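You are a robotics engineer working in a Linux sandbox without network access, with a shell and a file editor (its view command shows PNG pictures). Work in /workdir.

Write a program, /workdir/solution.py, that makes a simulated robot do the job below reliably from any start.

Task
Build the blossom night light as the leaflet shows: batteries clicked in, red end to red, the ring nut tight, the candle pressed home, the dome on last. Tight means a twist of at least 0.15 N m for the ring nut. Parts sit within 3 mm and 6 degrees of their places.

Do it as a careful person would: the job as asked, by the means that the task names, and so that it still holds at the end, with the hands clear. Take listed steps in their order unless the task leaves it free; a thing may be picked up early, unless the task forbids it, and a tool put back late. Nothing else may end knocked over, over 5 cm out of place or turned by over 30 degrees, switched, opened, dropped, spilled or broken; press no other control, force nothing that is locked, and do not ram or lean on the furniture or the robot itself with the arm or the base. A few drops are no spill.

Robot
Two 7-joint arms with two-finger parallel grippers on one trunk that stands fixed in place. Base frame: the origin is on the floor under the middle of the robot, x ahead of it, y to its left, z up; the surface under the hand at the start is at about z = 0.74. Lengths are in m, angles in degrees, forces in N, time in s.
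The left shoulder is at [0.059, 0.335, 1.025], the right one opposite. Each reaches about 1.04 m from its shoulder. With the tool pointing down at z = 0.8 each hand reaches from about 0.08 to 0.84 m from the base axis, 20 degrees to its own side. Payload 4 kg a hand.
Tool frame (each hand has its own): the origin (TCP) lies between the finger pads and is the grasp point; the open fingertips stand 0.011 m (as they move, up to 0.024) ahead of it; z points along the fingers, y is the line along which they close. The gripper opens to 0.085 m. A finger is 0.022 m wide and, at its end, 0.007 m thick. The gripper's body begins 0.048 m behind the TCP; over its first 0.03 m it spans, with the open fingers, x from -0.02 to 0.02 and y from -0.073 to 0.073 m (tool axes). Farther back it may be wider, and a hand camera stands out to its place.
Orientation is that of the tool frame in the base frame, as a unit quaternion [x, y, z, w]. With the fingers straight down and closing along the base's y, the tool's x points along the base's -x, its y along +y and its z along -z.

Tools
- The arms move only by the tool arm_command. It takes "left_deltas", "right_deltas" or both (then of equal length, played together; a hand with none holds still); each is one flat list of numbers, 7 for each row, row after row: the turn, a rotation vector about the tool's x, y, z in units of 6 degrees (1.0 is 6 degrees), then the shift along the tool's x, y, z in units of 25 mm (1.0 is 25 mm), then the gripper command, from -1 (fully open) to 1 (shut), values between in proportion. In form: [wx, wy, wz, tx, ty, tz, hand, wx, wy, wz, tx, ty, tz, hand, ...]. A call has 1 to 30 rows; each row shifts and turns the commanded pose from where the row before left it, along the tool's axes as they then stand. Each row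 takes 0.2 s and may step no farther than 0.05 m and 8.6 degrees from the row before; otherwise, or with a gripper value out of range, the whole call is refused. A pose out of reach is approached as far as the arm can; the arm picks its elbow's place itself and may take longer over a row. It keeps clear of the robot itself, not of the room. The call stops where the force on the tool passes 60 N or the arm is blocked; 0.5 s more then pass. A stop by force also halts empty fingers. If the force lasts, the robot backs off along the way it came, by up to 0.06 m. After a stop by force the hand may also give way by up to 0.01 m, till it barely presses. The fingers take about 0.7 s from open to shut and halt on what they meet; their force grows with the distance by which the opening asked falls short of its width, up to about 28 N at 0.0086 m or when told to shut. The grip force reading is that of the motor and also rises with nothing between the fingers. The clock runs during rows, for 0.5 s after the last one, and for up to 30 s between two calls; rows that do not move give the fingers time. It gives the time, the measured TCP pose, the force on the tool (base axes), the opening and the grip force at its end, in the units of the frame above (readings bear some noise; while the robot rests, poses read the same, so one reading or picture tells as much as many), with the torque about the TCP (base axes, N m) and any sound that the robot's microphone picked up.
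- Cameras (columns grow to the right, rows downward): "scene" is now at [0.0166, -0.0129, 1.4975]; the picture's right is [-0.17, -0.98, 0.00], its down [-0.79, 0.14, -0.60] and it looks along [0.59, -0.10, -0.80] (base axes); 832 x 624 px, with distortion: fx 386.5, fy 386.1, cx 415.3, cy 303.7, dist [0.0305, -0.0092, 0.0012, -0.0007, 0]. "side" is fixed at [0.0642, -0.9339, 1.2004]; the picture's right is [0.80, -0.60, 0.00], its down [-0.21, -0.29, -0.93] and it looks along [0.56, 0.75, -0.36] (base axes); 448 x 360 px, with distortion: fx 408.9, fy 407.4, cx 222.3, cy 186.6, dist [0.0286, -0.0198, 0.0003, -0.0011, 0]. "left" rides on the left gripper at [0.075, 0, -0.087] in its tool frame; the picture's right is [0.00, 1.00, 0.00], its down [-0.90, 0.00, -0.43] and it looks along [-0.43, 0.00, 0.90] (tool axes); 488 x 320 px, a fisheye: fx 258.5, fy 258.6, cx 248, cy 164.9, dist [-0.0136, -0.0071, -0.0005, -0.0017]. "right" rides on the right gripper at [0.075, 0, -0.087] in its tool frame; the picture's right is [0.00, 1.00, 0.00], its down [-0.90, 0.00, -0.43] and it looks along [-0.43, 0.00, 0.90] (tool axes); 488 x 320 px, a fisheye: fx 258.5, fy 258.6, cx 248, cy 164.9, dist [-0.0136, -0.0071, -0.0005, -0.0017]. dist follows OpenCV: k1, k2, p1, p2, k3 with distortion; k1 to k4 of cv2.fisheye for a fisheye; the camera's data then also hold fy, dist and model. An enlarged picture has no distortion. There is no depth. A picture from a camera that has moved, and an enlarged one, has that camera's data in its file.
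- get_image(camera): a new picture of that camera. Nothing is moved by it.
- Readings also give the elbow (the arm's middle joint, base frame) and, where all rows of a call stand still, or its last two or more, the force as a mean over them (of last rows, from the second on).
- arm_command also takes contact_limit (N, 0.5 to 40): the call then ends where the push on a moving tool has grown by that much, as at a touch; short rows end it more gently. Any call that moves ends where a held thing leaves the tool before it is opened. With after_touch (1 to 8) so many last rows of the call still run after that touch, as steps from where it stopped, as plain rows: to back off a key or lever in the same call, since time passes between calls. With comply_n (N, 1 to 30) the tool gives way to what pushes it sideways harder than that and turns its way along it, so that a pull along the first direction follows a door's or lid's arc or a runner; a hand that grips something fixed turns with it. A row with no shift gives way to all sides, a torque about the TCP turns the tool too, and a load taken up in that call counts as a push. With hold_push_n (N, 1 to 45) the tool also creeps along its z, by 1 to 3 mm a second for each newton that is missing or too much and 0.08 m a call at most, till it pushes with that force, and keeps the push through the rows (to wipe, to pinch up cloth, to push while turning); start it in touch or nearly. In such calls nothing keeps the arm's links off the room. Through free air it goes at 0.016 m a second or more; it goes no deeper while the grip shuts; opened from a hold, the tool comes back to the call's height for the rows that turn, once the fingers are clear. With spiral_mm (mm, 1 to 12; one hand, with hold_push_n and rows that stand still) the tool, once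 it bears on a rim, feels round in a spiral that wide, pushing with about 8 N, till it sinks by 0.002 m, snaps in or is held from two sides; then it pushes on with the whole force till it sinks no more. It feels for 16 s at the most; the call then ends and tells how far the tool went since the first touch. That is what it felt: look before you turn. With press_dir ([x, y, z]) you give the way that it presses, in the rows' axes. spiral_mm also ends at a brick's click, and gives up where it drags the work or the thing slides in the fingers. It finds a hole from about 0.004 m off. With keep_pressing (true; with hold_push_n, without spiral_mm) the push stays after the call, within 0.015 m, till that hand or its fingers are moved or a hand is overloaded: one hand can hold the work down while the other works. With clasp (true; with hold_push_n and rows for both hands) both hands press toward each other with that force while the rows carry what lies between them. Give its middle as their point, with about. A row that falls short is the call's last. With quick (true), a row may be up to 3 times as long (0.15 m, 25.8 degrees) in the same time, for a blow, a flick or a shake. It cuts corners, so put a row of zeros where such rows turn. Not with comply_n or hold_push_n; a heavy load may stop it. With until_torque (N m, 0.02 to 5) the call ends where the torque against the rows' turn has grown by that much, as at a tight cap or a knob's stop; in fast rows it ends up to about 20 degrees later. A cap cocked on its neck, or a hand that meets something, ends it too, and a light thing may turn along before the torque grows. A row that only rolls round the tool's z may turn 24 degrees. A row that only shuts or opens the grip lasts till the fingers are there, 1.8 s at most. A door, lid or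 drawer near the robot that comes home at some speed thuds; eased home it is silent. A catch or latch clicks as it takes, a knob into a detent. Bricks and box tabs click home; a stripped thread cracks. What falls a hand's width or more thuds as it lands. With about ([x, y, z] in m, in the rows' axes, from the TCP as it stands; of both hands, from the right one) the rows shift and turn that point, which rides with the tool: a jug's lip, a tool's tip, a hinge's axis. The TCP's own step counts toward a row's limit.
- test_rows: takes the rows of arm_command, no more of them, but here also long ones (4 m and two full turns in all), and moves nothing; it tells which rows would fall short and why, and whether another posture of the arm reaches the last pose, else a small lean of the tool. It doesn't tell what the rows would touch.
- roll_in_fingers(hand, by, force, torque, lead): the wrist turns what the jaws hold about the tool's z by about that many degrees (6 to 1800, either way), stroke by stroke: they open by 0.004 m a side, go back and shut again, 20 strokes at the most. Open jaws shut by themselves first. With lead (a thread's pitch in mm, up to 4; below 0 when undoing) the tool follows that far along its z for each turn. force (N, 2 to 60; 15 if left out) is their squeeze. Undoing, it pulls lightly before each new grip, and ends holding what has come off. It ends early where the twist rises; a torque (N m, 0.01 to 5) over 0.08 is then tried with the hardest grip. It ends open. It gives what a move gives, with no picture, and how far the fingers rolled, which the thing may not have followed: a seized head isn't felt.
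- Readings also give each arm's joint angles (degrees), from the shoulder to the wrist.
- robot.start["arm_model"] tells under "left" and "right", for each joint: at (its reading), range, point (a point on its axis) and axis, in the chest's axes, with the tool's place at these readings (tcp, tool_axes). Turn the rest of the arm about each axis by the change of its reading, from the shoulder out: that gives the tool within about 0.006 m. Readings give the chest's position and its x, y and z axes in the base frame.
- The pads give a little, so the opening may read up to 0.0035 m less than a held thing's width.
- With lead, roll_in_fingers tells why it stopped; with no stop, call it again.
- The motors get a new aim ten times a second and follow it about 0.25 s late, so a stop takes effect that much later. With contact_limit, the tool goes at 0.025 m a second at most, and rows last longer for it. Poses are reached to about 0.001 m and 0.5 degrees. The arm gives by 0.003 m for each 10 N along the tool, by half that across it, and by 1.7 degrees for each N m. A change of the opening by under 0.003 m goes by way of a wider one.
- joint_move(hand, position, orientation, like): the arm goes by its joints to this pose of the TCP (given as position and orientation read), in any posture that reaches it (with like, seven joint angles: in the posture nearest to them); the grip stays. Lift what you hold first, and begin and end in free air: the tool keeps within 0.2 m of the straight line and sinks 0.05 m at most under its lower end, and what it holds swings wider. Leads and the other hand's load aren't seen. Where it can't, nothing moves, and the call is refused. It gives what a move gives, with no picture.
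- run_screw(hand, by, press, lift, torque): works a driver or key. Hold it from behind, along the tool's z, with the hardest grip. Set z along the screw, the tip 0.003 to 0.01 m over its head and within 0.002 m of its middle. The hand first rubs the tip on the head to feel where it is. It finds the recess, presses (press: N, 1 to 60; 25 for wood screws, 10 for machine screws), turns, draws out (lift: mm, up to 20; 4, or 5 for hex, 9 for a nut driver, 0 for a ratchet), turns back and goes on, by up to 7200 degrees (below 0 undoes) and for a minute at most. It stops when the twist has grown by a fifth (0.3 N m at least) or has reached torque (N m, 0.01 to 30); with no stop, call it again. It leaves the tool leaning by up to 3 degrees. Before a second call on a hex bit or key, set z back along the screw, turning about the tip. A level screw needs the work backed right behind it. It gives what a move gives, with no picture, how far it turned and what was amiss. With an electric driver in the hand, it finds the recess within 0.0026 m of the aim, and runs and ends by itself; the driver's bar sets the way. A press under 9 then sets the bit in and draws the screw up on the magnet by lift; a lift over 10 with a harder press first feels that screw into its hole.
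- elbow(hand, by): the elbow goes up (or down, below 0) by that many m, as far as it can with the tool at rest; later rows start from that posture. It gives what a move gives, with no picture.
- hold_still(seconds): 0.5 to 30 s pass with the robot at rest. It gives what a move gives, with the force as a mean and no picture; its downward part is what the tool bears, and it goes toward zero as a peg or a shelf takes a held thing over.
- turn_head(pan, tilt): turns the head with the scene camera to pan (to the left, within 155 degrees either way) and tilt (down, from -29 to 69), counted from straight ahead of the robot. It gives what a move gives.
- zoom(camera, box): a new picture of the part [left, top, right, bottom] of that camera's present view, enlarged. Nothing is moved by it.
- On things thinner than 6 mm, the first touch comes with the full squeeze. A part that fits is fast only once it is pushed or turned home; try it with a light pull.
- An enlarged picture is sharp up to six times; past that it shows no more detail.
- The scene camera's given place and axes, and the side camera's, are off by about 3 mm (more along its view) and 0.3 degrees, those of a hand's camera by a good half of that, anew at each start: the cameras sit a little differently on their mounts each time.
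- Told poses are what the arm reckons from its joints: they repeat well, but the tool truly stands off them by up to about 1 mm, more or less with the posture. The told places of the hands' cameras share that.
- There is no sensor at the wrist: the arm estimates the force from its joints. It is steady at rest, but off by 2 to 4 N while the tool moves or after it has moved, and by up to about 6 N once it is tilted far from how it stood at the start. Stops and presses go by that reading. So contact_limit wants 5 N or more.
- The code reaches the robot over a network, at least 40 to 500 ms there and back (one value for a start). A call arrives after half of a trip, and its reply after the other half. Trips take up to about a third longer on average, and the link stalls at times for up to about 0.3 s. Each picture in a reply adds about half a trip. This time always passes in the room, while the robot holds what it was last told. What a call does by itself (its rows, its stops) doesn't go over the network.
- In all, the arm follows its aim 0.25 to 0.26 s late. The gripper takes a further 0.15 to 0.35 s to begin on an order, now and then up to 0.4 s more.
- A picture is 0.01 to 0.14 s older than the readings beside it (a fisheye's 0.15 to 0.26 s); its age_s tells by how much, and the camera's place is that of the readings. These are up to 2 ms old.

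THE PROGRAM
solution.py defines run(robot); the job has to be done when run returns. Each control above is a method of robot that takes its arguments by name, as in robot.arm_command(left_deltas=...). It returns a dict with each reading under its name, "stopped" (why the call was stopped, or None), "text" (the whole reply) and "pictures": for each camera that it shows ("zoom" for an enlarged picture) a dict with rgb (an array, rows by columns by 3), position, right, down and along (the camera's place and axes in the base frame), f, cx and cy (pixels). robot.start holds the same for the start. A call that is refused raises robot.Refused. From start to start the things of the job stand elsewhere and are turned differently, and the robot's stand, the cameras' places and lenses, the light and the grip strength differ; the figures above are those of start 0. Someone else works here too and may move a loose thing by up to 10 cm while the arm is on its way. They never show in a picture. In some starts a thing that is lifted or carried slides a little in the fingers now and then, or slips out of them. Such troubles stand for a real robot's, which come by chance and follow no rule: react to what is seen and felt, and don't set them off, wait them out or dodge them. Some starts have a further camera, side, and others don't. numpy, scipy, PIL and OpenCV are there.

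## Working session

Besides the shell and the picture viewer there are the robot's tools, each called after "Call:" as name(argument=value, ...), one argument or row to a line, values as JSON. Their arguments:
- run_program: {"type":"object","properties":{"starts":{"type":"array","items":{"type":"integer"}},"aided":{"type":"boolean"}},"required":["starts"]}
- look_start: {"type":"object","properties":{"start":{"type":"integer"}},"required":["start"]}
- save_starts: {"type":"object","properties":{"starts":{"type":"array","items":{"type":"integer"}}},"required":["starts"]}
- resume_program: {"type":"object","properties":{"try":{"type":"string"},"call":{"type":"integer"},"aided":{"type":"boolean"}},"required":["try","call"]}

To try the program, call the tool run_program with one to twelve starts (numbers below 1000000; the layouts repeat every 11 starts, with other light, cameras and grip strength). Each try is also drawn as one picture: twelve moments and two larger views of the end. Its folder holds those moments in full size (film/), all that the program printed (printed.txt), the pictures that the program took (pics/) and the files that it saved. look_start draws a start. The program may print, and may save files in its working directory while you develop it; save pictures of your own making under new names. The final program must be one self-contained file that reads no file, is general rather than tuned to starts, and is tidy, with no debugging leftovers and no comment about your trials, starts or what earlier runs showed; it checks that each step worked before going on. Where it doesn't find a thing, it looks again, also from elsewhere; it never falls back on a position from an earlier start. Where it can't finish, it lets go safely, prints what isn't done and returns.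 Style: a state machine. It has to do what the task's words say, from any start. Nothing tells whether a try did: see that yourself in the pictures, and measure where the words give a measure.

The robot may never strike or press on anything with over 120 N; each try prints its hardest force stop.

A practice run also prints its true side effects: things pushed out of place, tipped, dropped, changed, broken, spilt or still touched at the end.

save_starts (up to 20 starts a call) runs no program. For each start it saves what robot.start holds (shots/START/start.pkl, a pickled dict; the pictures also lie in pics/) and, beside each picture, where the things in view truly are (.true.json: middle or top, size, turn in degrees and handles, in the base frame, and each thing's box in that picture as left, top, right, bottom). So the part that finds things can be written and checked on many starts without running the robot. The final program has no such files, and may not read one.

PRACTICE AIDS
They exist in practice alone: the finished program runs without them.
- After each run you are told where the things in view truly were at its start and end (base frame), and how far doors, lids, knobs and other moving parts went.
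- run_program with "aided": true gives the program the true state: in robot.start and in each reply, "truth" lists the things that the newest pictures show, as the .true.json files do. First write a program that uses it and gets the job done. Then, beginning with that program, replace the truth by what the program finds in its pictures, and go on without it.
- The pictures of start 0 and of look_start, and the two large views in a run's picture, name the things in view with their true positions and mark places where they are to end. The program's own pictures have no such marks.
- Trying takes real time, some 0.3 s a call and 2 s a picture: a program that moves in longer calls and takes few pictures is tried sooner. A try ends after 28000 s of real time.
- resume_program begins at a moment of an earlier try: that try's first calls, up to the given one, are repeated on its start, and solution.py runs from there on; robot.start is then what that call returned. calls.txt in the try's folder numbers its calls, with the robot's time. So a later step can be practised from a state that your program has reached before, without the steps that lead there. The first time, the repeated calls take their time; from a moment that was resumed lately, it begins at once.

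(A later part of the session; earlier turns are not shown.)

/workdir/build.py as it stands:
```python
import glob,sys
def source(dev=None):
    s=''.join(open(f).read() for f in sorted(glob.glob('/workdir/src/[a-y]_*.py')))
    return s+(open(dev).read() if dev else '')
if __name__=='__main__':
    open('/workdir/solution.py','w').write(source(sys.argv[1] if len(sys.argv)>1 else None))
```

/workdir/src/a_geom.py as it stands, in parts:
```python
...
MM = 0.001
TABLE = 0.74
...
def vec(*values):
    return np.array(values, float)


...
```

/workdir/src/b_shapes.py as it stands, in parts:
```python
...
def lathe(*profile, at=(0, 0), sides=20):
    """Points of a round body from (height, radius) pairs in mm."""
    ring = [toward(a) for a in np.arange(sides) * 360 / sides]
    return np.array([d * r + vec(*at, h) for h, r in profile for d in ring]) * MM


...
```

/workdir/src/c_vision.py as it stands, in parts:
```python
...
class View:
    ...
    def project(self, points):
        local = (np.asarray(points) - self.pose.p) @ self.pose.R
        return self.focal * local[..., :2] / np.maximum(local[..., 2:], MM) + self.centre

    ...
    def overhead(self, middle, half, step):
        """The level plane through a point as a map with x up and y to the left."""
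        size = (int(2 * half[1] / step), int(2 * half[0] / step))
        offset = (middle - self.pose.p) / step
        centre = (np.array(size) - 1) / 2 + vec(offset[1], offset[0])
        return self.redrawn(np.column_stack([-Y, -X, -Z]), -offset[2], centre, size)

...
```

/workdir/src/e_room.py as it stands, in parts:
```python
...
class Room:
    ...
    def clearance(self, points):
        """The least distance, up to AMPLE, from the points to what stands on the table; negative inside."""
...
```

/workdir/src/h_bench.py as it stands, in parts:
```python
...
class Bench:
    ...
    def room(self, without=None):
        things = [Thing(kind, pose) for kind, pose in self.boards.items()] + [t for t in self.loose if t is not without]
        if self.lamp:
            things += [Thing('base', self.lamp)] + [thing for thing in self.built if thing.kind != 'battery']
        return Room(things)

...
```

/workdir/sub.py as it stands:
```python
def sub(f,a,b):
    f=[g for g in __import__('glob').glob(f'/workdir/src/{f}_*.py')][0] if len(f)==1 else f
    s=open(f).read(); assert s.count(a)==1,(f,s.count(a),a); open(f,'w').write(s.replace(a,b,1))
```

```bash
cd /workdir; python3 - <<'E'
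from sub import sub
sub('i','''        room = self.room()
        spots = [vec(x, y, TABLE) for x in np.arange(0.34, 0.8, 0.03) for y in np.arange(-0.45, 0.46, 0.03)]
        return [spot for spot in spots if distance[tuple(overhead.project(spot).astype(int)[::-1])] * MM > radius
                and room.clearance(spot[None] + Z * 2 * MM) > min(radius, 0.09)]''',
'''        room, disc = self.room(), lathe((2, radius / MM - 25), (2, radius / MM / 3))
        spots = [vec(x, y, TABLE) for x in np.arange(0.34, 0.8, 0.03) for y in np.arange(-0.45, 0.46, 0.03)]
        return [spot for spot in spots if distance[tuple(overhead.project(spot).astype(int)[::-1])] * MM > radius
                and room.clearance(spot + disc) > 25 * MM]''')
E
(python3 t_plan.py 7 0 2 3 4 > /tmp/a 2>&1 &  python3 t_plan.py 5 8 9 10 > /tmp/b 2>&1; wait); cat /tmp/a /tmp/b;  python3 build.py ov.py
```

```text
7 survey 15.0 14 [array([0.9554, 1.    , 0.9393], dtype=float32), array([0.9646, 1.    , 0.9372], dtype=float32)]
    battery(0.80,0.09) l c2.7 t16->room t16 | battery(0.34,-0.00) r c2.9 t0->lamp t12 | battery(0.85,0.07) l c14.7 t32->room t32 | battery(0.34,-0.00) l c3.1 t0->lamp t12 | deck(0.49,-0.43) r c0.5 t0->lamp t0 | nut(0.41,-0.30) r c0.3 t0->lamp t0 | candle(0.52,0.14) r c0.1 t0->lamp t0 | leaf(0.34,0.15) r c0.1 t0->lamp t0 | leaf(0.74,-0.35) r c0.3 t0->lamp t0 | leaf(0.51,0.20) r c0.2 t0->lamp t0 | leaf(0.60,0.26) l c2.8 t16->lamp t16 | pink(0.42,0.02) l c3.4 t8->lamp t8 | yellow(0.73,-0.21) r c3.4 t8->lamp t8 | pink(0.71,-0.06) r c3.6 t8->lamp t8 | yellow(0.68,0.19) l c4.0 t16->lamp t16 | dome(0.70,-0.52) r c0.1 t0->lamp t0
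0 survey 16.7 14 [array([0.9145, 1.    , 0.9713], dtype=float32), array([0.9328, 1.    , 0.9715], dtype=float32)]
    battery(0.45,-0.07) l c4.4 t8->lamp t14 | battery(0.39,0.07) r c3.3 t0->lamp t12 | deck(0.47,-0.41) r c0.7 t0->lamp t0 | nut(0.73,0.10) l c0.3 t0->room t0 | nut(0.34,-0.00) r c0.3 t0->lamp t0 | candle(0.52,0.11) r c0.1 t0->lamp t0 | leaf(0.47,-0.24) r c0.2 t0->lamp t0 | leaf(0.36,0.15) r c0.2 t0->lamp t0 | leaf(0.67,0.08) r c1.1 t8->lamp t8 | leaf(0.78,0.04) l c2.6 t16->rack t16 | leaf(0.59,-0.05) r c0.3 t0->lamp t0 | pink(0.48,-0.16) r c3.5 t8->lamp t8 | yellow(0.48,0.25) r c3.3 t8->lamp t8 | pink(0.63,0.25) l c4.1 t16->lamp t16 | yellow~(0.72,-0.02) l c8.4 t8->room t8 7s | yellow~(0.36,-0.00) r c10.1 t32->rack t38 3s | yellow(0.59,-0.05) r c3.5 t16->lamp t16 | dome(0.66,-0.50) r c0.1 t0->lamp t0
2 survey 10.0 14 [array([0.9308, 1.    , 0.9822], dtype=float32), array([0.9635, 1.    , 0.9457], dtype=float32)]
    battery(0.43,-0.21) r c3.0 t0->lamp t12 | battery(0.42,0.12) l c3.1 t0->lamp t12 | deck(0.54,-0.41) r c0.5 t0->lamp t0 | nut(0.40,0.07) r c0.3 t0->lamp t0 | candle(0.52,0.14) r c0.1 t0->lamp t0 | leaf(0.42,-0.10) r c0.2 t0->lamp t0 | leaf(0.72,-0.04) r c0.9 t8->lamp t8 | leaf(0.74,0.25) l c0.5 t0->lamp t0 | leaf(0.82,0.16) l c2.8 t16->lamp t16 | pink(0.32,-0.11) l c3.5 t8->lamp t8 | yellow(0.47,0.25) r c3.4 t8->lamp t8 | pink(0.59,0.24) r c4.2 t16->lamp t16 | yellow~(0.59,0.04) r c1.7 t0->room t0 7s | yellow~(0.36,-0.00) l c10.1 t32->rack t38 5s | yellow(0.62,-0.04) r c3.5 t8->lamp t8 3s | dome(0.72,-0.50) r c0.3 t0->lamp t0
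3 survey 8.2 14 [array([0.9498, 1.    , 0.9474], dtype=float32), array([0.9502, 1.    , 0.9503], dtype=float32)]
    battery(0.79,-0.01) l c6.0 t16->room t16 | battery(0.34,-0.00) r c2.9 t0->lamp t12 | battery(0.63,0.23) l c6.7 t8->lamp t14 | deck(0.53,-0.44) r c0.6 t0->lamp t0 | nut(0.56,0.20) l c0.2 t0->room t0 | nut(0.34,-0.00) r c0.3 t0->lamp t0 | candle(0.57,0.13) r c0.1 t0->lamp t0 | leaf(0.43,-0.11) r c0.2 t0->lamp t0 | leaf(0.50,-0.15) r c0.2 t0->lamp t0 | leaf(0.84,0.05) l c5.4 t24->rack t24 | leaf(0.66,-0.07) r c0.4 t0->lamp t0 | leaf(0.76,0.23) l c0.7 t8->rack t8 | leaf(0.66,-0.07) r c0.4 t0->lamp t0 | yellow(0.44,-0.22) r c3.5 t8->lamp t8 | yellow(0.41,0.12) r c3.5 t16->lamp t16 | pink(0.72,-0.35) r c3.6 t8->lamp t8 | pink(0.68,0.21) l c0.7 t8->rack t8 | pink(0.66,-0.07) r c3.6 t8->lamp t8 | dome(0.75,-0.48) r c0.7 t8->lamp t8
4 survey 11.0 14 [array([0.9108, 1.    , 0.9552], dtype=float32), array([1.14  , 1.    , 0.8451], dtype=float32)]
    battery(0.40,0.03) r c2.9 t0->lamp t12 | NONE battery[0.8415 0.0417 0.747 ] | deck(0.44,-0.40) r c0.6 t0->lamp t0 | nut(0.37,-0.18) r c0.3 t0->lamp t0 | candle(0.53,0.14) r c0.1 t0->lamp t0 | leaf(0.43,-0.13) r c0.2 t0->lamp t0 | leaf(0.70,-0.26) r c0.2 t0->lamp t0 | leaf(0.61,0.01) r c0.4 t0->lamp t0 | NONE leaf[0.7687 0.1995 0.7431] | yellow(0.41,0.17) r c0.5 t0->lamp t0 | pink(0.71,-0.16) r c0.6 t0->lamp t0 | yellow(0.59,0.23) r c4.0 t16->lamp t16 | pink(0.75,0.12) l c0.7 t8->rack t8 | pink(0.61,-0.05) r c3.7 t8->lamp t8 | dome(0.67,-0.45) r c0.1 t0->lamp t0
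5 survey 12.9 14 [array([0.9347, 1.    , 0.9668], dtype=float32), array([0.9157, 1.    , 0.9786], dtype=float32)]
    battery(0.41,0.26) l c2.9 t0->lamp t12 | battery(0.84,0.30) l c2.7 t16->room t16 | battery(0.34,-0.00) r c3.0 t0->lamp t12 | deck(0.47,-0.34) r c0.6 t0->lamp t0 | nut(0.42,0.19) r c0.3 t0->lamp t0 | candle(0.52,0.24) l c0.1 t0->lamp t0 | leaf(0.42,0.07) r c0.2 t0->lamp t0 | leaf(0.37,0.34) l c0.2 t0->lamp t0 | leaf(0.74,0.01) l c1.4 t8->lamp t8 | leaf(0.74,0.16) l c0.9 t8->lamp t8 | pink(0.73,-0.12) r c3.6 t8->lamp t8 | pink(0.55,0.34) l c0.1 t0->rack t0 | pink(0.61,0.04) r c3.7 t8->lamp t8 | yellow(0.78,0.22) l c3.9 t8->lamp t8 | NONE yellow[0.6612 0.2592 0.7425] | dome(0.69,-0.41) r c0.1 t0->lamp t0
8 survey 15.9 14 [array([0.9519, 1.    , 0.9386], dtype=float32), array([0.9333, 1.    , 0.9542], dtype=float32)]
    battery(0.49,0.08) r c3.1 t0->lamp t12 | battery(0.48,0.29) l c3.0 t0->lamp t12 | deck(0.51,-0.35) r c0.6 t0->lamp t0 | nut(0.82,0.16) l c2.4 t16->room t16 | nut(0.34,-0.00) r c0.3 t0->lamp t0 | candle(0.57,0.21) l c0.8 t8->lamp t8 | leaf(0.46,-0.10) l c0.2 t0->lamp t0 | leaf(0.72,-0.24) r c0.3 t0->lamp t0 | leaf(0.57,0.31) l c0.3 t0->lamp t0 | leaf(0.67,0.35) l c2.0 t8->lamp t8 | yellow(0.43,0.18) r c3.4 t8->lamp t8 | pink(0.67,0.04) l c3.5 t8->lamp t8 3s | yellow(0.76,-0.05) r c3.9 t16->lamp t16 | pink(0.75,0.23) l c0.1 t0->rack t0 | pink(0.67,0.04) r c3.7 t8->lamp t8 | dome(0.74,-0.39) r c0.3 t0->lamp t0
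9 survey 8.0 14 [array([0.9285, 1.    , 0.9374], dtype=float32), array([0.9566, 1.    , 0.9481], dtype=float32)]
    NONE battery[0.5802 0.0902 0.753 ] 5s | battery(0.61,0.25) l c5.3 t0->lamp t12 | deck(0.45,-0.21) r c0.4 t0->lamp t0 | nut(0.56,-0.08) r c0.3 t0->lamp t0 | candle(0.59,0.18) r c0.8 t8->lamp t8 | leaf(0.44,0.19) r c0.2 t0->lamp t0 | leaf(0.70,0.29) l c2.7 t16->lamp t16 | leaf(0.83,0.13) l c3.1 t16->rack t16 | leaf(0.67,-0.00) r c0.3 t0->lamp t0 | leaf(0.79,0.19) l c1.3 t8->rack t8 | leaf(0.67,-0.00) r c0.9 t8->lamp t8 | yellow(0.46,-0.06) l c3.6 t16->lamp t16 | pink(0.44,0.09) r c3.5 t8->lamp t8 | yellow(0.60,0.33) l c0.1 t0->rack t0 | yellow(0.67,-0.00) r c3.8 t8->lamp t8 | pink(0.93,0.20) l c8.9 t32->rack t32 | pink(0.67,-0.00) r c4.6 t16->lamp t16 | dome(0.65,-0.46) r c0.8 t8->lamp t8
10 survey 12.2 14 [array([0.9403, 1.    , 0.9493], dtype=float32), array([0.9632, 1.    , 0.916 ], dtype=float32)]
    battery(0.77,0.33) l c3.6 t0->lamp t12 | battery(0.89,0.23) l c7.5 t24->room t24 | battery(0.34,-0.00) r c2.9 t0->lamp t12 | deck(0.45,-0.38) r c0.7 t0->lamp t0 | nut(0.40,0.09) r c0.3 t0->lamp t0 | candle(0.52,0.24) l c0.7 t8->lamp t8 | leaf(0.68,-0.30) r c0.2 t0->lamp t0 | leaf(0.43,0.23) r c0.2 t0->lamp t0 | leaf(0.68,0.33) l c0.3 t0->lamp t0 | NONE leaf[0.7075 0.2486 0.7431] | pink(0.61,-0.27) r c0.4 t0->lamp t0 | yellow(0.74,-0.07) r c1.2 t8->lamp t8 | yellow(0.61,0.15) r c3.6 t16->lamp t16 | pink(0.53,0.30) l c3.4 t8->lamp t8 | dome(0.77,-0.42) r c0.8 t8->lamp t8
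```

Call:
run_program(
  starts=[1,3,6,7],
  aided=true,
)

```text
start 1: the program ran to its end; ended at 187 s after 112 calls; force stops 0; side effects: none; picture: runs/014_start1/film.png
truly, at the start (base frame, m): lamp base middle [0.582, -0.044, 0.772], turned -88.0 degrees; deck middle [0.47, -0.293, 0.751], turned 163.0 degrees; leaf pick middle [0.773, 0.285, 0.762], turned 170.0 degrees; blossom pick middle [0.616, 0.1, 0.774], turned 43.0 degrees; leaf pick middle [0.719, 0.045, 0.762], turned -7.0 degrees; blossom pick middle [0.438, 0.367, 0.766], turned 118.0 degrees; leaf pick middle [0.723, -0.133, 0.762], turned 28.0 degrees; blossom pick middle [0.827, 0.226, 0.766], turned 166.0 degrees; leaf pick middle [0.684, 0.227, 0.77], turned -90.0 degrees; blossom pick middle [0.627, 0.4, 0.766], turned 102.0 degrees; dome middle [0.694, -0.363, 0.817], turned -84.0 degrees; battery middle [0.406, 0.07, 0.747], turned -144.0 degrees; battery middle [0.379, 0.283, 0.747], turned -5.0 degrees; ring nut middle [0.515, 0.173, 0.751], turned -29.0 degrees; electric candle middle [0.515, 0.285, 0.791], turned 90.0 degrees; night light leaflet middle [0.87, -0.05, 0.873], turned -90.0 degrees
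truly, at the end (base frame, m): lamp base middle [0.586, -0.045, 0.772], turned -90.0 degrees; deck middle [0.586, -0.044, 0.781], turned -90.0 degrees; leaf pick middle [0.773, 0.285, 0.762], turned 170.0 degrees; blossom pick middle [0.616, 0.1, 0.774], turned 43.0 degrees; leaf pick middle [0.719, 0.045, 0.762], turned -7.0 degrees; blossom pick middle [0.438, 0.367, 0.766], turned 118.0 degrees; leaf pick middle [0.723, -0.133, 0.762], turned 28.0 degrees; blossom pick middle [0.827, 0.226, 0.766], turned 166.0 degrees; leaf pick middle [0.684, 0.227, 0.77], turned -90.0 degrees; blossom pick middle [0.627, 0.4, 0.766], turned 102.0 degrees; dome middle [0.694, -0.363, 0.817], turned -84.0 degrees; battery middle [0.586, -0.009, 0.762], turned -90.0 degrees; battery middle [0.586, -0.08, 0.761], turned -90.0 degrees; ring nut middle [0.515, 0.173, 0.751], turned -29.0 degrees; electric candle middle [0.515, 0.285, 0.791], turned 90.0 degrees
While setting the deck on the base: the deck left the fingers
While setting the ring nut on the post: no hand can get at the part
While setting the ring nut on the post: no hand can get at the part
Not done: setting the ring nut on the post, tightening the ring nut, pressing the candle home, planting the leaves, planting the blossoms, checking the picks, setting the dome on.
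robot time 186 calls 112 pics 50

start 3: the program ran to its end; ended at 152 s after 85 calls; force stops 0; side effects: light cell is still touched; picture: runs/014_start3/film.png
truly, at the start (base frame, m): lamp base middle [0.644, -0.202, 0.772], turned -86.0 degrees; deck middle [0.524, -0.431, 0.751], turned 63.0 degrees; leaf pick middle [0.748, 0.24, 0.762], turned 59.0 degrees; blossom pick middle [0.677, 0.215, 0.766], turned 166.0 degrees; leaf pick middle [0.83, 0.059, 0.762], turned -18.0 degrees; blossom pick middle [0.403, 0.128, 0.766], turned -173.0 degrees; leaf pick middle [0.496, -0.142, 0.762], turned -4.0 degrees; blossom pick middle [0.717, -0.345, 0.766], turned -33.0 degrees; leaf pick middle [0.424, -0.101, 0.762], turned 97.0 degrees; blossom pick middle [0.436, -0.215, 0.766], turned -79.0 degrees; dome middle [0.745, -0.475, 0.817], turned -90.0 degrees; battery middle [0.783, -0.006, 0.747], turned -163.0 degrees; battery middle [0.626, 0.242, 0.747], turned 3.0 degrees; ring nut middle [0.559, 0.207, 0.745], turned -130.0 degrees; electric candle middle [0.565, 0.135, 0.791], turned 90.0 degrees; cell rest middle [0.565, 0.045, 0.75], turned -90.0 degrees
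truly, at the end (base frame, m): lamp base middle [0.641, -0.201, 0.772], turned -86.0 degrees; deck middle [0.524, -0.431, 0.751], turned 63.0 degrees; leaf pick middle [0.748, 0.24, 0.762], turned 59.0 degrees; blossom pick middle [0.677, 0.215, 0.766], turned 166.0 degrees; leaf pick middle [0.83, 0.059, 0.762], turned -18.0 degrees; blossom pick middle [0.403, 0.128, 0.766], turned -173.0 degrees; leaf pick middle [0.496, -0.142, 0.762], turned -4.0 degrees; blossom pick middle [0.717, -0.345, 0.766], turned -33.0 degrees; leaf pick middle [0.424, -0.101, 0.762], turned 97.0 degrees; blossom pick middle [0.436, -0.215, 0.766], turned -79.0 degrees; dome middle [0.745, -0.475, 0.817], turned -90.0 degrees; battery middle [0.783, -0.006, 0.747], turned -163.0 degrees; battery middle [0.429, 0.185, 0.838], turned -87.0 degrees; ring nut middle [0.559, 0.207, 0.745], turned -130.0 degrees; electric candle middle [0.565, 0.135, 0.791], turned 90.0 degrees; cell rest middle [0.565, 0.045, 0.75], turned -90.0 degrees
While clicking in the batteries: the battery does not click in
While clicking in the batteries: the battery does not click in
While clearing the left hand: the left arm did not get where it was sent (out of reach)
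Not done: clicking in the batteries, setting the deck on the base, setting the ring nut on the post, tightening the ring nut, pressing the candle home, planting the leaves, planting the blossoms, checking the picks, setting the dome on.
robot time 152 calls 85 pics 36

start 6: the program ran to its end; ended at 366 s after 228 calls; force stops 0; side effects: none; picture: runs/014_start6/film.png
truly, at the start (base frame, m): lamp base middle [0.617, -0.096, 0.772], turned -91.0 degrees; deck middle [0.537, -0.389, 0.751], turned -72.0 degrees; leaf pick middle [0.638, 0.211, 0.762], turned -135.0 degrees; blossom pick middle [0.767, 0.294, 0.766], turned 146.0 degrees; leaf pick middle [0.481, -0.057, 0.762], turned 13.0 degrees; blossom pick middle [0.751, -0.018, 0.766], turned -31.0 degrees; leaf pick middle [0.777, 0.163, 0.762], turned -85.0 degrees; blossom pick middle [0.843, 0.17, 0.766], turned 39.0 degrees; leaf pick middle [0.695, -0.231, 0.762], turned -49.0 degrees; blossom pick middle [0.423, 0.117, 0.766], turned 147.0 degrees; dome middle [0.737, -0.364, 0.817], turned -87.0 degrees; battery middle [0.54, 0.037, 0.753], turned 64.0 degrees; battery middle [0.584, 0.327, 0.747], turned 105.0 degrees; ring nut middle [0.475, 0.297, 0.745], turned 153.0 degrees; electric candle middle [0.559, 0.226, 0.791], turned 90.0 degrees; cell rest middle [0.559, 0.136, 0.75], turned -90.0 degrees
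truly, at the end (base frame, m): lamp base middle [0.612, -0.079, 0.772], turned -108.0 degrees; deck middle [0.612, -0.079, 0.781], turned -109.0 degrees; leaf pick middle [0.638, 0.211, 0.762], turned -135.0 degrees; blossom pick middle [0.767, 0.294, 0.766], turned 146.0 degrees; leaf pick middle [0.481, -0.057, 0.762], turned 13.0 degrees; blossom pick middle [0.751, -0.018, 0.766], turned -31.0 degrees; leaf pick middle [0.777, 0.163, 0.762], turned -85.0 degrees; blossom pick middle [0.843, 0.17, 0.766], turned 39.0 degrees; leaf pick middle [0.695, -0.231, 0.762], turned -49.0 degrees; blossom pick middle [0.423, 0.117, 0.766], turned 147.0 degrees; dome middle [0.737, -0.364, 0.817], turned -87.0 degrees; battery middle [0.601, -0.113, 0.762], turned -107.0 degrees; battery middle [0.623, -0.045, 0.762], turned -108.0 degrees; ring nut middle [0.612, -0.079, 0.797], turned 133.0 degrees; electric candle middle [0.341, 0.327, 0.782], turned 75.0 degrees
While pressing the candle home: the candle does not snap home
While pressing the candle home: the candle does not snap home
Not done: pressing the candle home, planting the leaves, planting the blossoms, checking the picks, setting the dome on.
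robot time 366 calls 228 pics 82

start 7: the program ran to its end; ended at 129 s after 73 calls; force stops 0; side effects: none; picture: runs/014_start7/film.png
truly, at the start (base frame, m): lamp base middle [0.576, -0.187, 0.772], turned -93.0 degrees; deck middle [0.487, -0.429, 0.751], turned 4.0 degrees; leaf pick middle [0.502, 0.204, 0.762], turned 139.0 degrees; blossom pick middle [0.716, -0.055, 0.766], turned -57.0 degrees; leaf pick middle [0.596, 0.261, 0.762], turned 29.0 degrees; blossom pick middle [0.727, -0.212, 0.766], turned -127.0 degrees; leaf pick middle [0.732, -0.346, 0.762], turned 82.0 degrees; blossom pick middle [0.421, 0.017, 0.766], turned -142.0 degrees; leaf pick middle [0.337, 0.148, 0.762], turned -162.0 degrees; blossom pick middle [0.678, 0.194, 0.766], turned 118.0 degrees; dome middle [0.693, -0.513, 0.817], turned -89.0 degrees; battery middle [0.852, 0.066, 0.747], turned -22.0 degrees; battery middle [0.794, 0.085, 0.747], turned -153.0 degrees; ring nut middle [0.403, -0.293, 0.745], turned -176.0 degrees; electric candle middle [0.515, 0.135, 0.791], turned 90.0 degrees; cell rest middle [0.515, 0.045, 0.75], turned -90.0 degrees
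truly, at the end (base frame, m): lamp base middle [0.576, -0.188, 0.772], turned -93.0 degrees; deck middle [0.487, -0.429, 0.751], turned 4.0 degrees; leaf pick middle [0.502, 0.204, 0.762], turned 139.0 degrees; blossom pick middle [0.716, -0.055, 0.766], turned -57.0 degrees; leaf pick middle [0.596, 0.261, 0.762], turned 29.0 degrees; blossom pick middle [0.727, -0.212, 0.766], turned -127.0 degrees; leaf pick middle [0.732, -0.346, 0.762], turned 82.0 degrees; blossom pick middle [0.421, 0.017, 0.766], turned -142.0 degrees; leaf pick middle [0.337, 0.148, 0.762], turned -162.0 degrees; blossom pick middle [0.678, 0.194, 0.766], turned 118.0 degrees; dome middle [0.693, -0.513, 0.817], turned -89.0 degrees; battery middle [0.852, 0.066, 0.747], turned -22.0 degrees; battery middle [0.574, -0.223, 0.762], turned -93.0 degrees; ring nut middle [0.403, -0.293, 0.745], turned -176.0 degrees; electric candle middle [0.515, 0.135, 0.791], turned 90.0 degrees
While clicking in the batteries: no hand can get at the part
While clicking in the batteries: no hand can get at the part
Not done: clicking in the batteries, setting the deck on the base, setting the ring nut on the post, tightening the ring nut, pressing the candle home, planting the leaves, planting the blossoms, checking the picks, setting the dome on.
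robot time 128 calls 73 pics 34
```

```bash
cd /workdir; cut -c1-210 runs/014_start6/log.txt | head -150
```

```text
=== prepare at 0s call 0
  #1 4s l13 [269.8 599.9 1050.0] f40 l0 op85.3 F[1 -1 1] j7 7/-5   
  #2 10s r20 [268.9 -599.5 1050.7] f-40 l0 op85.3 F[2 -1 1] j7 18/-6   
  #3 11s r0 [269.1 -599.3 1050.9] f-40 l0 op85.3 F[1 -1 1] j7 18/-6 {'pan': -3, 'tilt': 53}  
  #4 pic scene
  #5 pic scene
  #6 pic scene
  #7 pic scene
  #8 pic scene
  #9 pic scene
  #10 pic scene
survey 5s boards {'rack': ('[702.4 146.6 740.0]', 89.7), 'rest': ('[560.6 137.0 740.0]', 90.2), 'leaflet': ('[827.7 -101.8 740.0]', -0.1)} 
   deck [536.7 -387.6 751.0] y-72.2 t0.0 h0 ERR [-0.3 1.4 0.0] true y-72 t0 s1.00 
   dome [737.3 -363.3 817.5] y0.0 t0.0 h0 ERR [0.3 0.7 0.5] true y-87 t0 s1.00 
   yellow [423.1 118.7 765.5] y0.0 t0.0 h0 ERR [0.1 1.7 -0.5] true y147 t0 s0.89 
   pink [769.2 295.5 765.5] y0.0 t0.0 h0 ERR [2.2 1.5 -0.5] true y146 t0 s0.86 
   pink [845.4 171.0 765.5] y0.0 t0.0 h0 ERR [2.4 1.0 -0.5] true y39 t0 s0.85 
   yellow [752.0 -17.3 765.5] y0.0 t0.0 h0 ERR [1.0 0.7 -0.5] true y-31 t0 s0.85 
   battery [587.7 328.9 747.0] y-165.1 t90.0 h-165 ERR [3.7 1.9 0.0] true y105 t0 s0.83 
   nut [476.3 298.6 745.5] y0.0 t0.0 h0 ERR [1.3 1.6 0.5] true y153 t0 s0.83 
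   battery [542.5 36.8 753.0] y154.5 t90.0 h154 ERR [2.5 -0.2 0.0] true y64 t0 s0.78 
   leaf [642.4 213.4 762.0] y104.2 t0.0 h0 ERR [4.4 2.4 -0.0] true y-135 t0 s0.76 
   candle [563.2 228.4 790.5] y0.0 t0.0 h0 ERR [4.2 2.4 -0.5] true y90 t0 s0.75 
   leaf [484.1 -56.2 762.0] y15.3 t0.0 h0 ERR [3.1 0.8 0.0] true y13 t0 s0.74 
   leaf [782.0 164.6 762.0] y33.6 t0.0 h0 ERR [5.0 1.6 0.0] true y-85 t0 s0.64 
   leaf [700.1 -231.1 762.0] y74.2 t0.0 h0 ERR [5.1 -0.1 0.0] true y-49 t0 s0.61 
   base [617.1 -95.1 772.0] y-90.7 t0.0 h0 ERR [0.1 0.9 0.0] true y-91 t0 s1.00
  #11 23s l24 [703.8 147.7 889.3] f-126 l0 op85.3 F[-1 1 2] j7 93/102   
  #12 pic left
    fit rack 0.98
    fit rack marks 0.85
  #13 26s l6 [701.3 144.8 889.8] f-16 l0 op85.3 F[1 0 0] j7 7/-8   
  #14 pic left
    fit rack 0.99
    fit rack marks 0.88
  #15 28s l6 [700.0 146.7 890.2] f94 l0 op85.3 F[-0 -0 1] j7 -93/-118   
  #16 pic left
    fit rack 0.98
    fit rack marks 0.84
calib left [1.3 -0.4 1.5] [-0.23 -0.06 0.06] [8, 8, 8] place [699.9 146.3 740.0] 90.0 balance [0.9498772  1.         0.94955444]
  #17 34s l21 [271.9 601.0 1047.7] f40 l0 op85.3 F[-1 -2 -0] j7 19/-6   
  #18 35s l1 [270.2 599.9 1050.3] f40 l1 op85.3 F[-0 0 -2] j7 19/-6   
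  #19 40s r17 [536.6 -387.2 890.2] f-116 l0 op85.3 F[2 -2 2] j7 -79/-129   
  #20 pic right
    fit deck 0.99
    fit deck marks 0.79
  #21 42s r6 [539.5 -388.4 890.7] f-6 l0 op85.3 F[-0 -1 2] j7 -18/-19   
  #22 pic right
    fit deck 0.99
    fit deck marks 0.79
  #23 45s r6 [536.2 -385.7 890.3] f104 l0 op85.3 F[2 0 1] j7 67/91   
  #24 pic right
    fit deck 0.99
    fit deck marks 0.79
calib right [1.7 -0.2 1.1] [0.02 0.06 0.06] [5, 7, 8] place [536.4 -387.3 740.0] -71.8 balance [0.93211365 1.         0.98254347]
  #25 51s r20 [270.1 -598.3 1051.8] f-40 l0 op85.3 F[-0 -1 1] j7 12/-6   
  #26 pic scene
  #27 pic scene
  #28 pic scene
  #29 pic scene
  #30 pic scene
  #31 pic scene
calib scene [0.9 -0.2 0.2] [-0.06 -0.06 -0.09] [4, 6, 4, 8] place [0.0 0.0 0.0] 0.0 balance [0.9263591  1.         0.96982557]
survey 5s boards {'rack': ('[700.8 146.8 740.0]', 89.8), 'rest': ('[559.4 137.1 740.0]', 90.4), 'leaflet': ('[826.1 -100.9 740.0]', -0.2)} 
   deck [536.5 -387.2 751.0] y-71.9 t0.0 h0 ERR [-0.5 1.8 0.0] true y-72 t0 s1.00 
   dome [736.5 -362.4 817.5] y0.0 t0.0 h0 ERR [-0.5 1.6 0.5] true y-87 t0 s1.00 
   yellow [422.0 118.4 765.5] y0.0 t0.0 h0 ERR [-1.0 1.4 -0.5] true y147 t0 s0.88 
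   pink [767.2 295.7 765.5] y0.0 t0.0 h0 ERR [0.2 1.7 -0.5] true y146 t0 s0.86 
   pink [843.5 171.5 765.5] y0.0 t0.0 h0 ERR [0.5 1.5 -0.5] true y39 t0 s0.85 
   yellow [750.7 -16.8 765.5] y0.0 t0.0 h0 ERR [-0.3 1.2 -0.5] true y-31 t0 s0.85 
   nut [474.9 298.3 745.5] y0.0 t0.0 h0 ERR [-0.1 1.3 0.5] true y153 t0 s0.83 
   battery [586.0 328.8 747.0] y-165.0 t90.0 h-165 ERR [2.0 1.8 0.0] true y105 t0 s0.83 
   battery [541.4 36.7 753.0] y154.3 t90.0 h154 ERR [1.4 -0.3 0.0] true y64 t0 s0.79 
   leaf [641.1 213.5 762.0] y105.2 t0.0 h0 ERR [3.1 2.5 0.0] true y-135 t0 s0.76 
   candle [561.7 228.3 790.5] y0.0 t0.0 h0 ERR [2.7 2.3 -0.5] true y90 t0 s0.75 
   leaf [483.5 -56.2 762.0] y12.4 t0.0 h0 ERR [2.5 0.8 0.0] true y13 t0 s0.74 
   leaf [780.8 165.0 762.0] y30.7 t0.0 h0 ERR [3.8 2.0 0.0] true y-85 t0 s0.64 
   leaf [699.4 -230.6 762.0] y69.1 t0.0 h0 ERR [4.4 0.4 0.0] true y-49 t0 s0.61 
   base [616.2 -94.9 772.0] y-90.5 t0.0 h0 ERR [-0.8 1.1 0.0] true y-91 t0 s1.00
=== fit_battery at 51s call 31
plan battery [541 37 753] t90 right c4.5 w14 take f154 l0 -> lamp ('battery', 1) f-1 l12 0s
  #32 64s r28 [492.0 -4.9 846.2] f154 l0 op60.5 F[1 -0 1] j7 84/99   
  #33 65s r1 [490.1 -2.4 848.0] f154 l0 op60.5 F[-0 -2 0] j7 84/99   
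  #34 pic right
  #35 68s r4 [540.5 36.6 838.7] f154 l0 op60.5 F[1 -2 2] j7 90/103   
  #36 pic right
    fit battery 0.87
measure 0s battery [541.3 36.4 752.4] y153.8 t86.8 h154 ERR [1.3 -0.6 -0.6] true y64 t0
plan battery [541 36 752] t87 right c4.9 w14 take f154 l0 -> lamp ('battery', 1) f0 l12 0s
  #37 70s r4 [541.4 36.4 807.5] f154 l0 op27.9 F[1 -1 3] j7 90/102   
  #38 72s r2 [540.7 36.1 772.9] f154 l0 op27.9 F[0 -2 3] j7 88/101 {'contact_limit': 8}  
  #39 73s r1 [541.8 35.9 773.1] f154 l0 op14.1 F[1 -0 2] j7 88/101   
  #40 74s r5 [541.4 36.3 818.8] f154 l0 op14.1 F[-0 -1 2] j7 89/102   
  #41 pic right
    fit battery 0.86
load True battery [538.8 37.4 807.0] y-9.5 t105.7 h153 ERR [-1.2 0.4 8.0] true y64 t1 in hand [2.8 -0.1 11.8] [0.962 0.009 0.271]
  #42 79s r17 [610.5 -133.2 830.8] f-3 l20 op14.1 F[-1 -2 1] j7 21/-43   
  #43 pic right
    fit base 0.80
lamp 0s base [616.0 -94.2 772.0] y-90.7 t0.0 h0 ERR [-1.0 1.8 0.0] true y-91 t0 | 
    fit battery 0.84
load True battery [616.8 -128.7 814.2] y26.8 t72.3 h-4 ERR [-0.2 0.3 1.2] true y-90 t20 in hand [1.4 -0.9 18.2] [0.999 0.005 -0.037]
  #44 81s r3 [615.1 -135.0 793.9] f-0 l12 op14.1 F[1 0 0] j7 12/-22   
  #45 83s r6 [615.3 -135.7 780.3] f0 l12 op14.1 F[-1 -1 0] j7 14/-22 {'contact_limit': 14} stopped in row 6 (right hand): the force on the tool changed by as much as was asked; the commanded pose now lies on th
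  #46 84s r1 [614.4 -134.6 780.1] f0 l12 op20.8 F[-0 -1 3] j7 13/-22   
  #47 86s r6 [614.3 -134.6 850.4] f0 l12 op20.8 F[0 0 0] j7 9/-22   
  #48 pic right
    fit base 0.75
lamp 0s base [615.2 -94.5 772.0] y-91.2 t0.0 h0 ERR [-0.8 1.5 0.0] true y-91 t0 | 
=== fit_battery at 86s call 48
plan battery [586 329 747] t90 left c3.7 w14 take f15 l0 -> lamp ('battery', 0) f179 l12 0s
  #49 92s r22 [269.9 -598.6 1049.2] f-40 l0 op20.8 F[-0 -2 1] j7 21/-6   
  #50 97s l18 [520.9 329.7 843.1] f15 l0 op60.5 F[-2 0 1] j7 1/-39   
  #51 pic left
  #52 98s l4 [586.3 328.5 832.3] f15 l0 op60.5 F[1 -1 -1] j7 1/-35   
  #53 pic left
    fit battery 0.78
measure 0s battery [584.9 328.9 748.8] y16.2 t93.2 h-164 ERR [0.9 1.9 1.8] true y105 t0
plan battery [585 329 749] t93 left c4.3 w14 take f16 l0 -> lamp ('battery', 0) f179 l12 0s
  #54 101s l4 [583.3 329.9 803.7] f16 l0 op28.3 F[-2 0 0] j7 1/-37   
  #55 103s l2 [585.6 328.6 769.8] f16 l0 op28.3 F[-1 -1 0] j7 2/-39 {'contact_limit': 8}  
  #56 104s l1 [585.5 328.7 769.8] f16 l0 op13.7 F[-1 -1 1] j7 2/-39   
  #57 106s l5 [585.4 328.5 814.4] f16 l0 op13.7 F[0 -1 -0] j7 0/-37   
  #58 pic left
    fit battery 0.94
load True battery [582.5 327.6 789.0] y-111.1 t89.3 h-164 ERR [-1.5 0.6 -3.0] true y106 t5 in hand [-3.0 0.2 25.4] [-1.000 0.000 -0.012]
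  #59 112s l24 [614.8 -53.9 846.2] f179 l12 op13.7 F[0 -0 1] j7 127/144   
  #60 pic left
    fit base 0.79
lamp 0s base [617.0 -94.7 772.0] y-92.3 t0.0 h0 ERR [1.0 1.3 0.0] true y-91 t0 | 
    fit battery 0.80
load True battery [619.2 -58.9 817.9] y-49.0 t81.9 h1 ERR [2.2 0.1 -7.1] true y-91 t17 in hand [-4.7 1.1 28.6] [-0.988 -0.002 -0.152]
  #61 114s l3 [617.5 -53.3 805.8] f176 l15 op13.7 F[-1 -0 0] j7 137/151   
  #62 116s l7 [618.1 -54.1 786.7] f176 l15 op13.7 F[-3 4 10] j7 137/151 {'contact_limit': 14}  
  #63 117s l5 [618.0 -54.5 821.4] f176 l15 op13.7 F[-0 0 -0] j7 137/150   
  #64 118s l4 [619.3 -53.3 849.4] f176 l15 op13.7 F[-1 2 -1] j7 138/150   
  #65 pic left
    fit base 0.74
lamp 0s base [615.5 -90.7 772.0] y-93.0 t0.0 h0 ERR [-1.5 2.3 0.0] true y-92 t0 | 
    fit battery 0.89
load True battery [620.0 -58.6 820.5] y-111.9 t92.9 h-3 ERR [2.0 0.4 -7.5] true y-91 t19 in hand [-5.4 0.8 28.8] [-0.995 -0.004 -0.101]
  #66 120s l3 [615.2 -49.7 805.3] f176 l14 op13.7 F[0 0 1] j7 134/150   
  #67 122s l6 [617.3 -49.9 787.7] f176 l14 op13.7 F[1 -1 7] j7 134/150 {'contact_limit': 14}  
  #68 123s l5 [614.6 -49.9 821.8] f176 l13 op13.7 F[-1 1 0] j7 134/150   
  #69 125s l4 [615.5 -48.5 850.6] f176 l13 op13.7 F[-2 0 -1] j7 134/149   
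  #70 pic left
    fit base 0.73
lamp 0s base [611.7 -86.1 772.0] y-94.0 t0.0 h0 ERR [-1.3 1.9 0.0] true y-93 t0 | 
    fit battery 0.86
load True battery [614.2 -52.6 826.0] y-147.5 t101.8 h-6 ERR [-0.8 1.4 -2.0] true y-91 t23 in hand [-1.3 1.1 24.9] [-0.993 -0.004 0.114]
```

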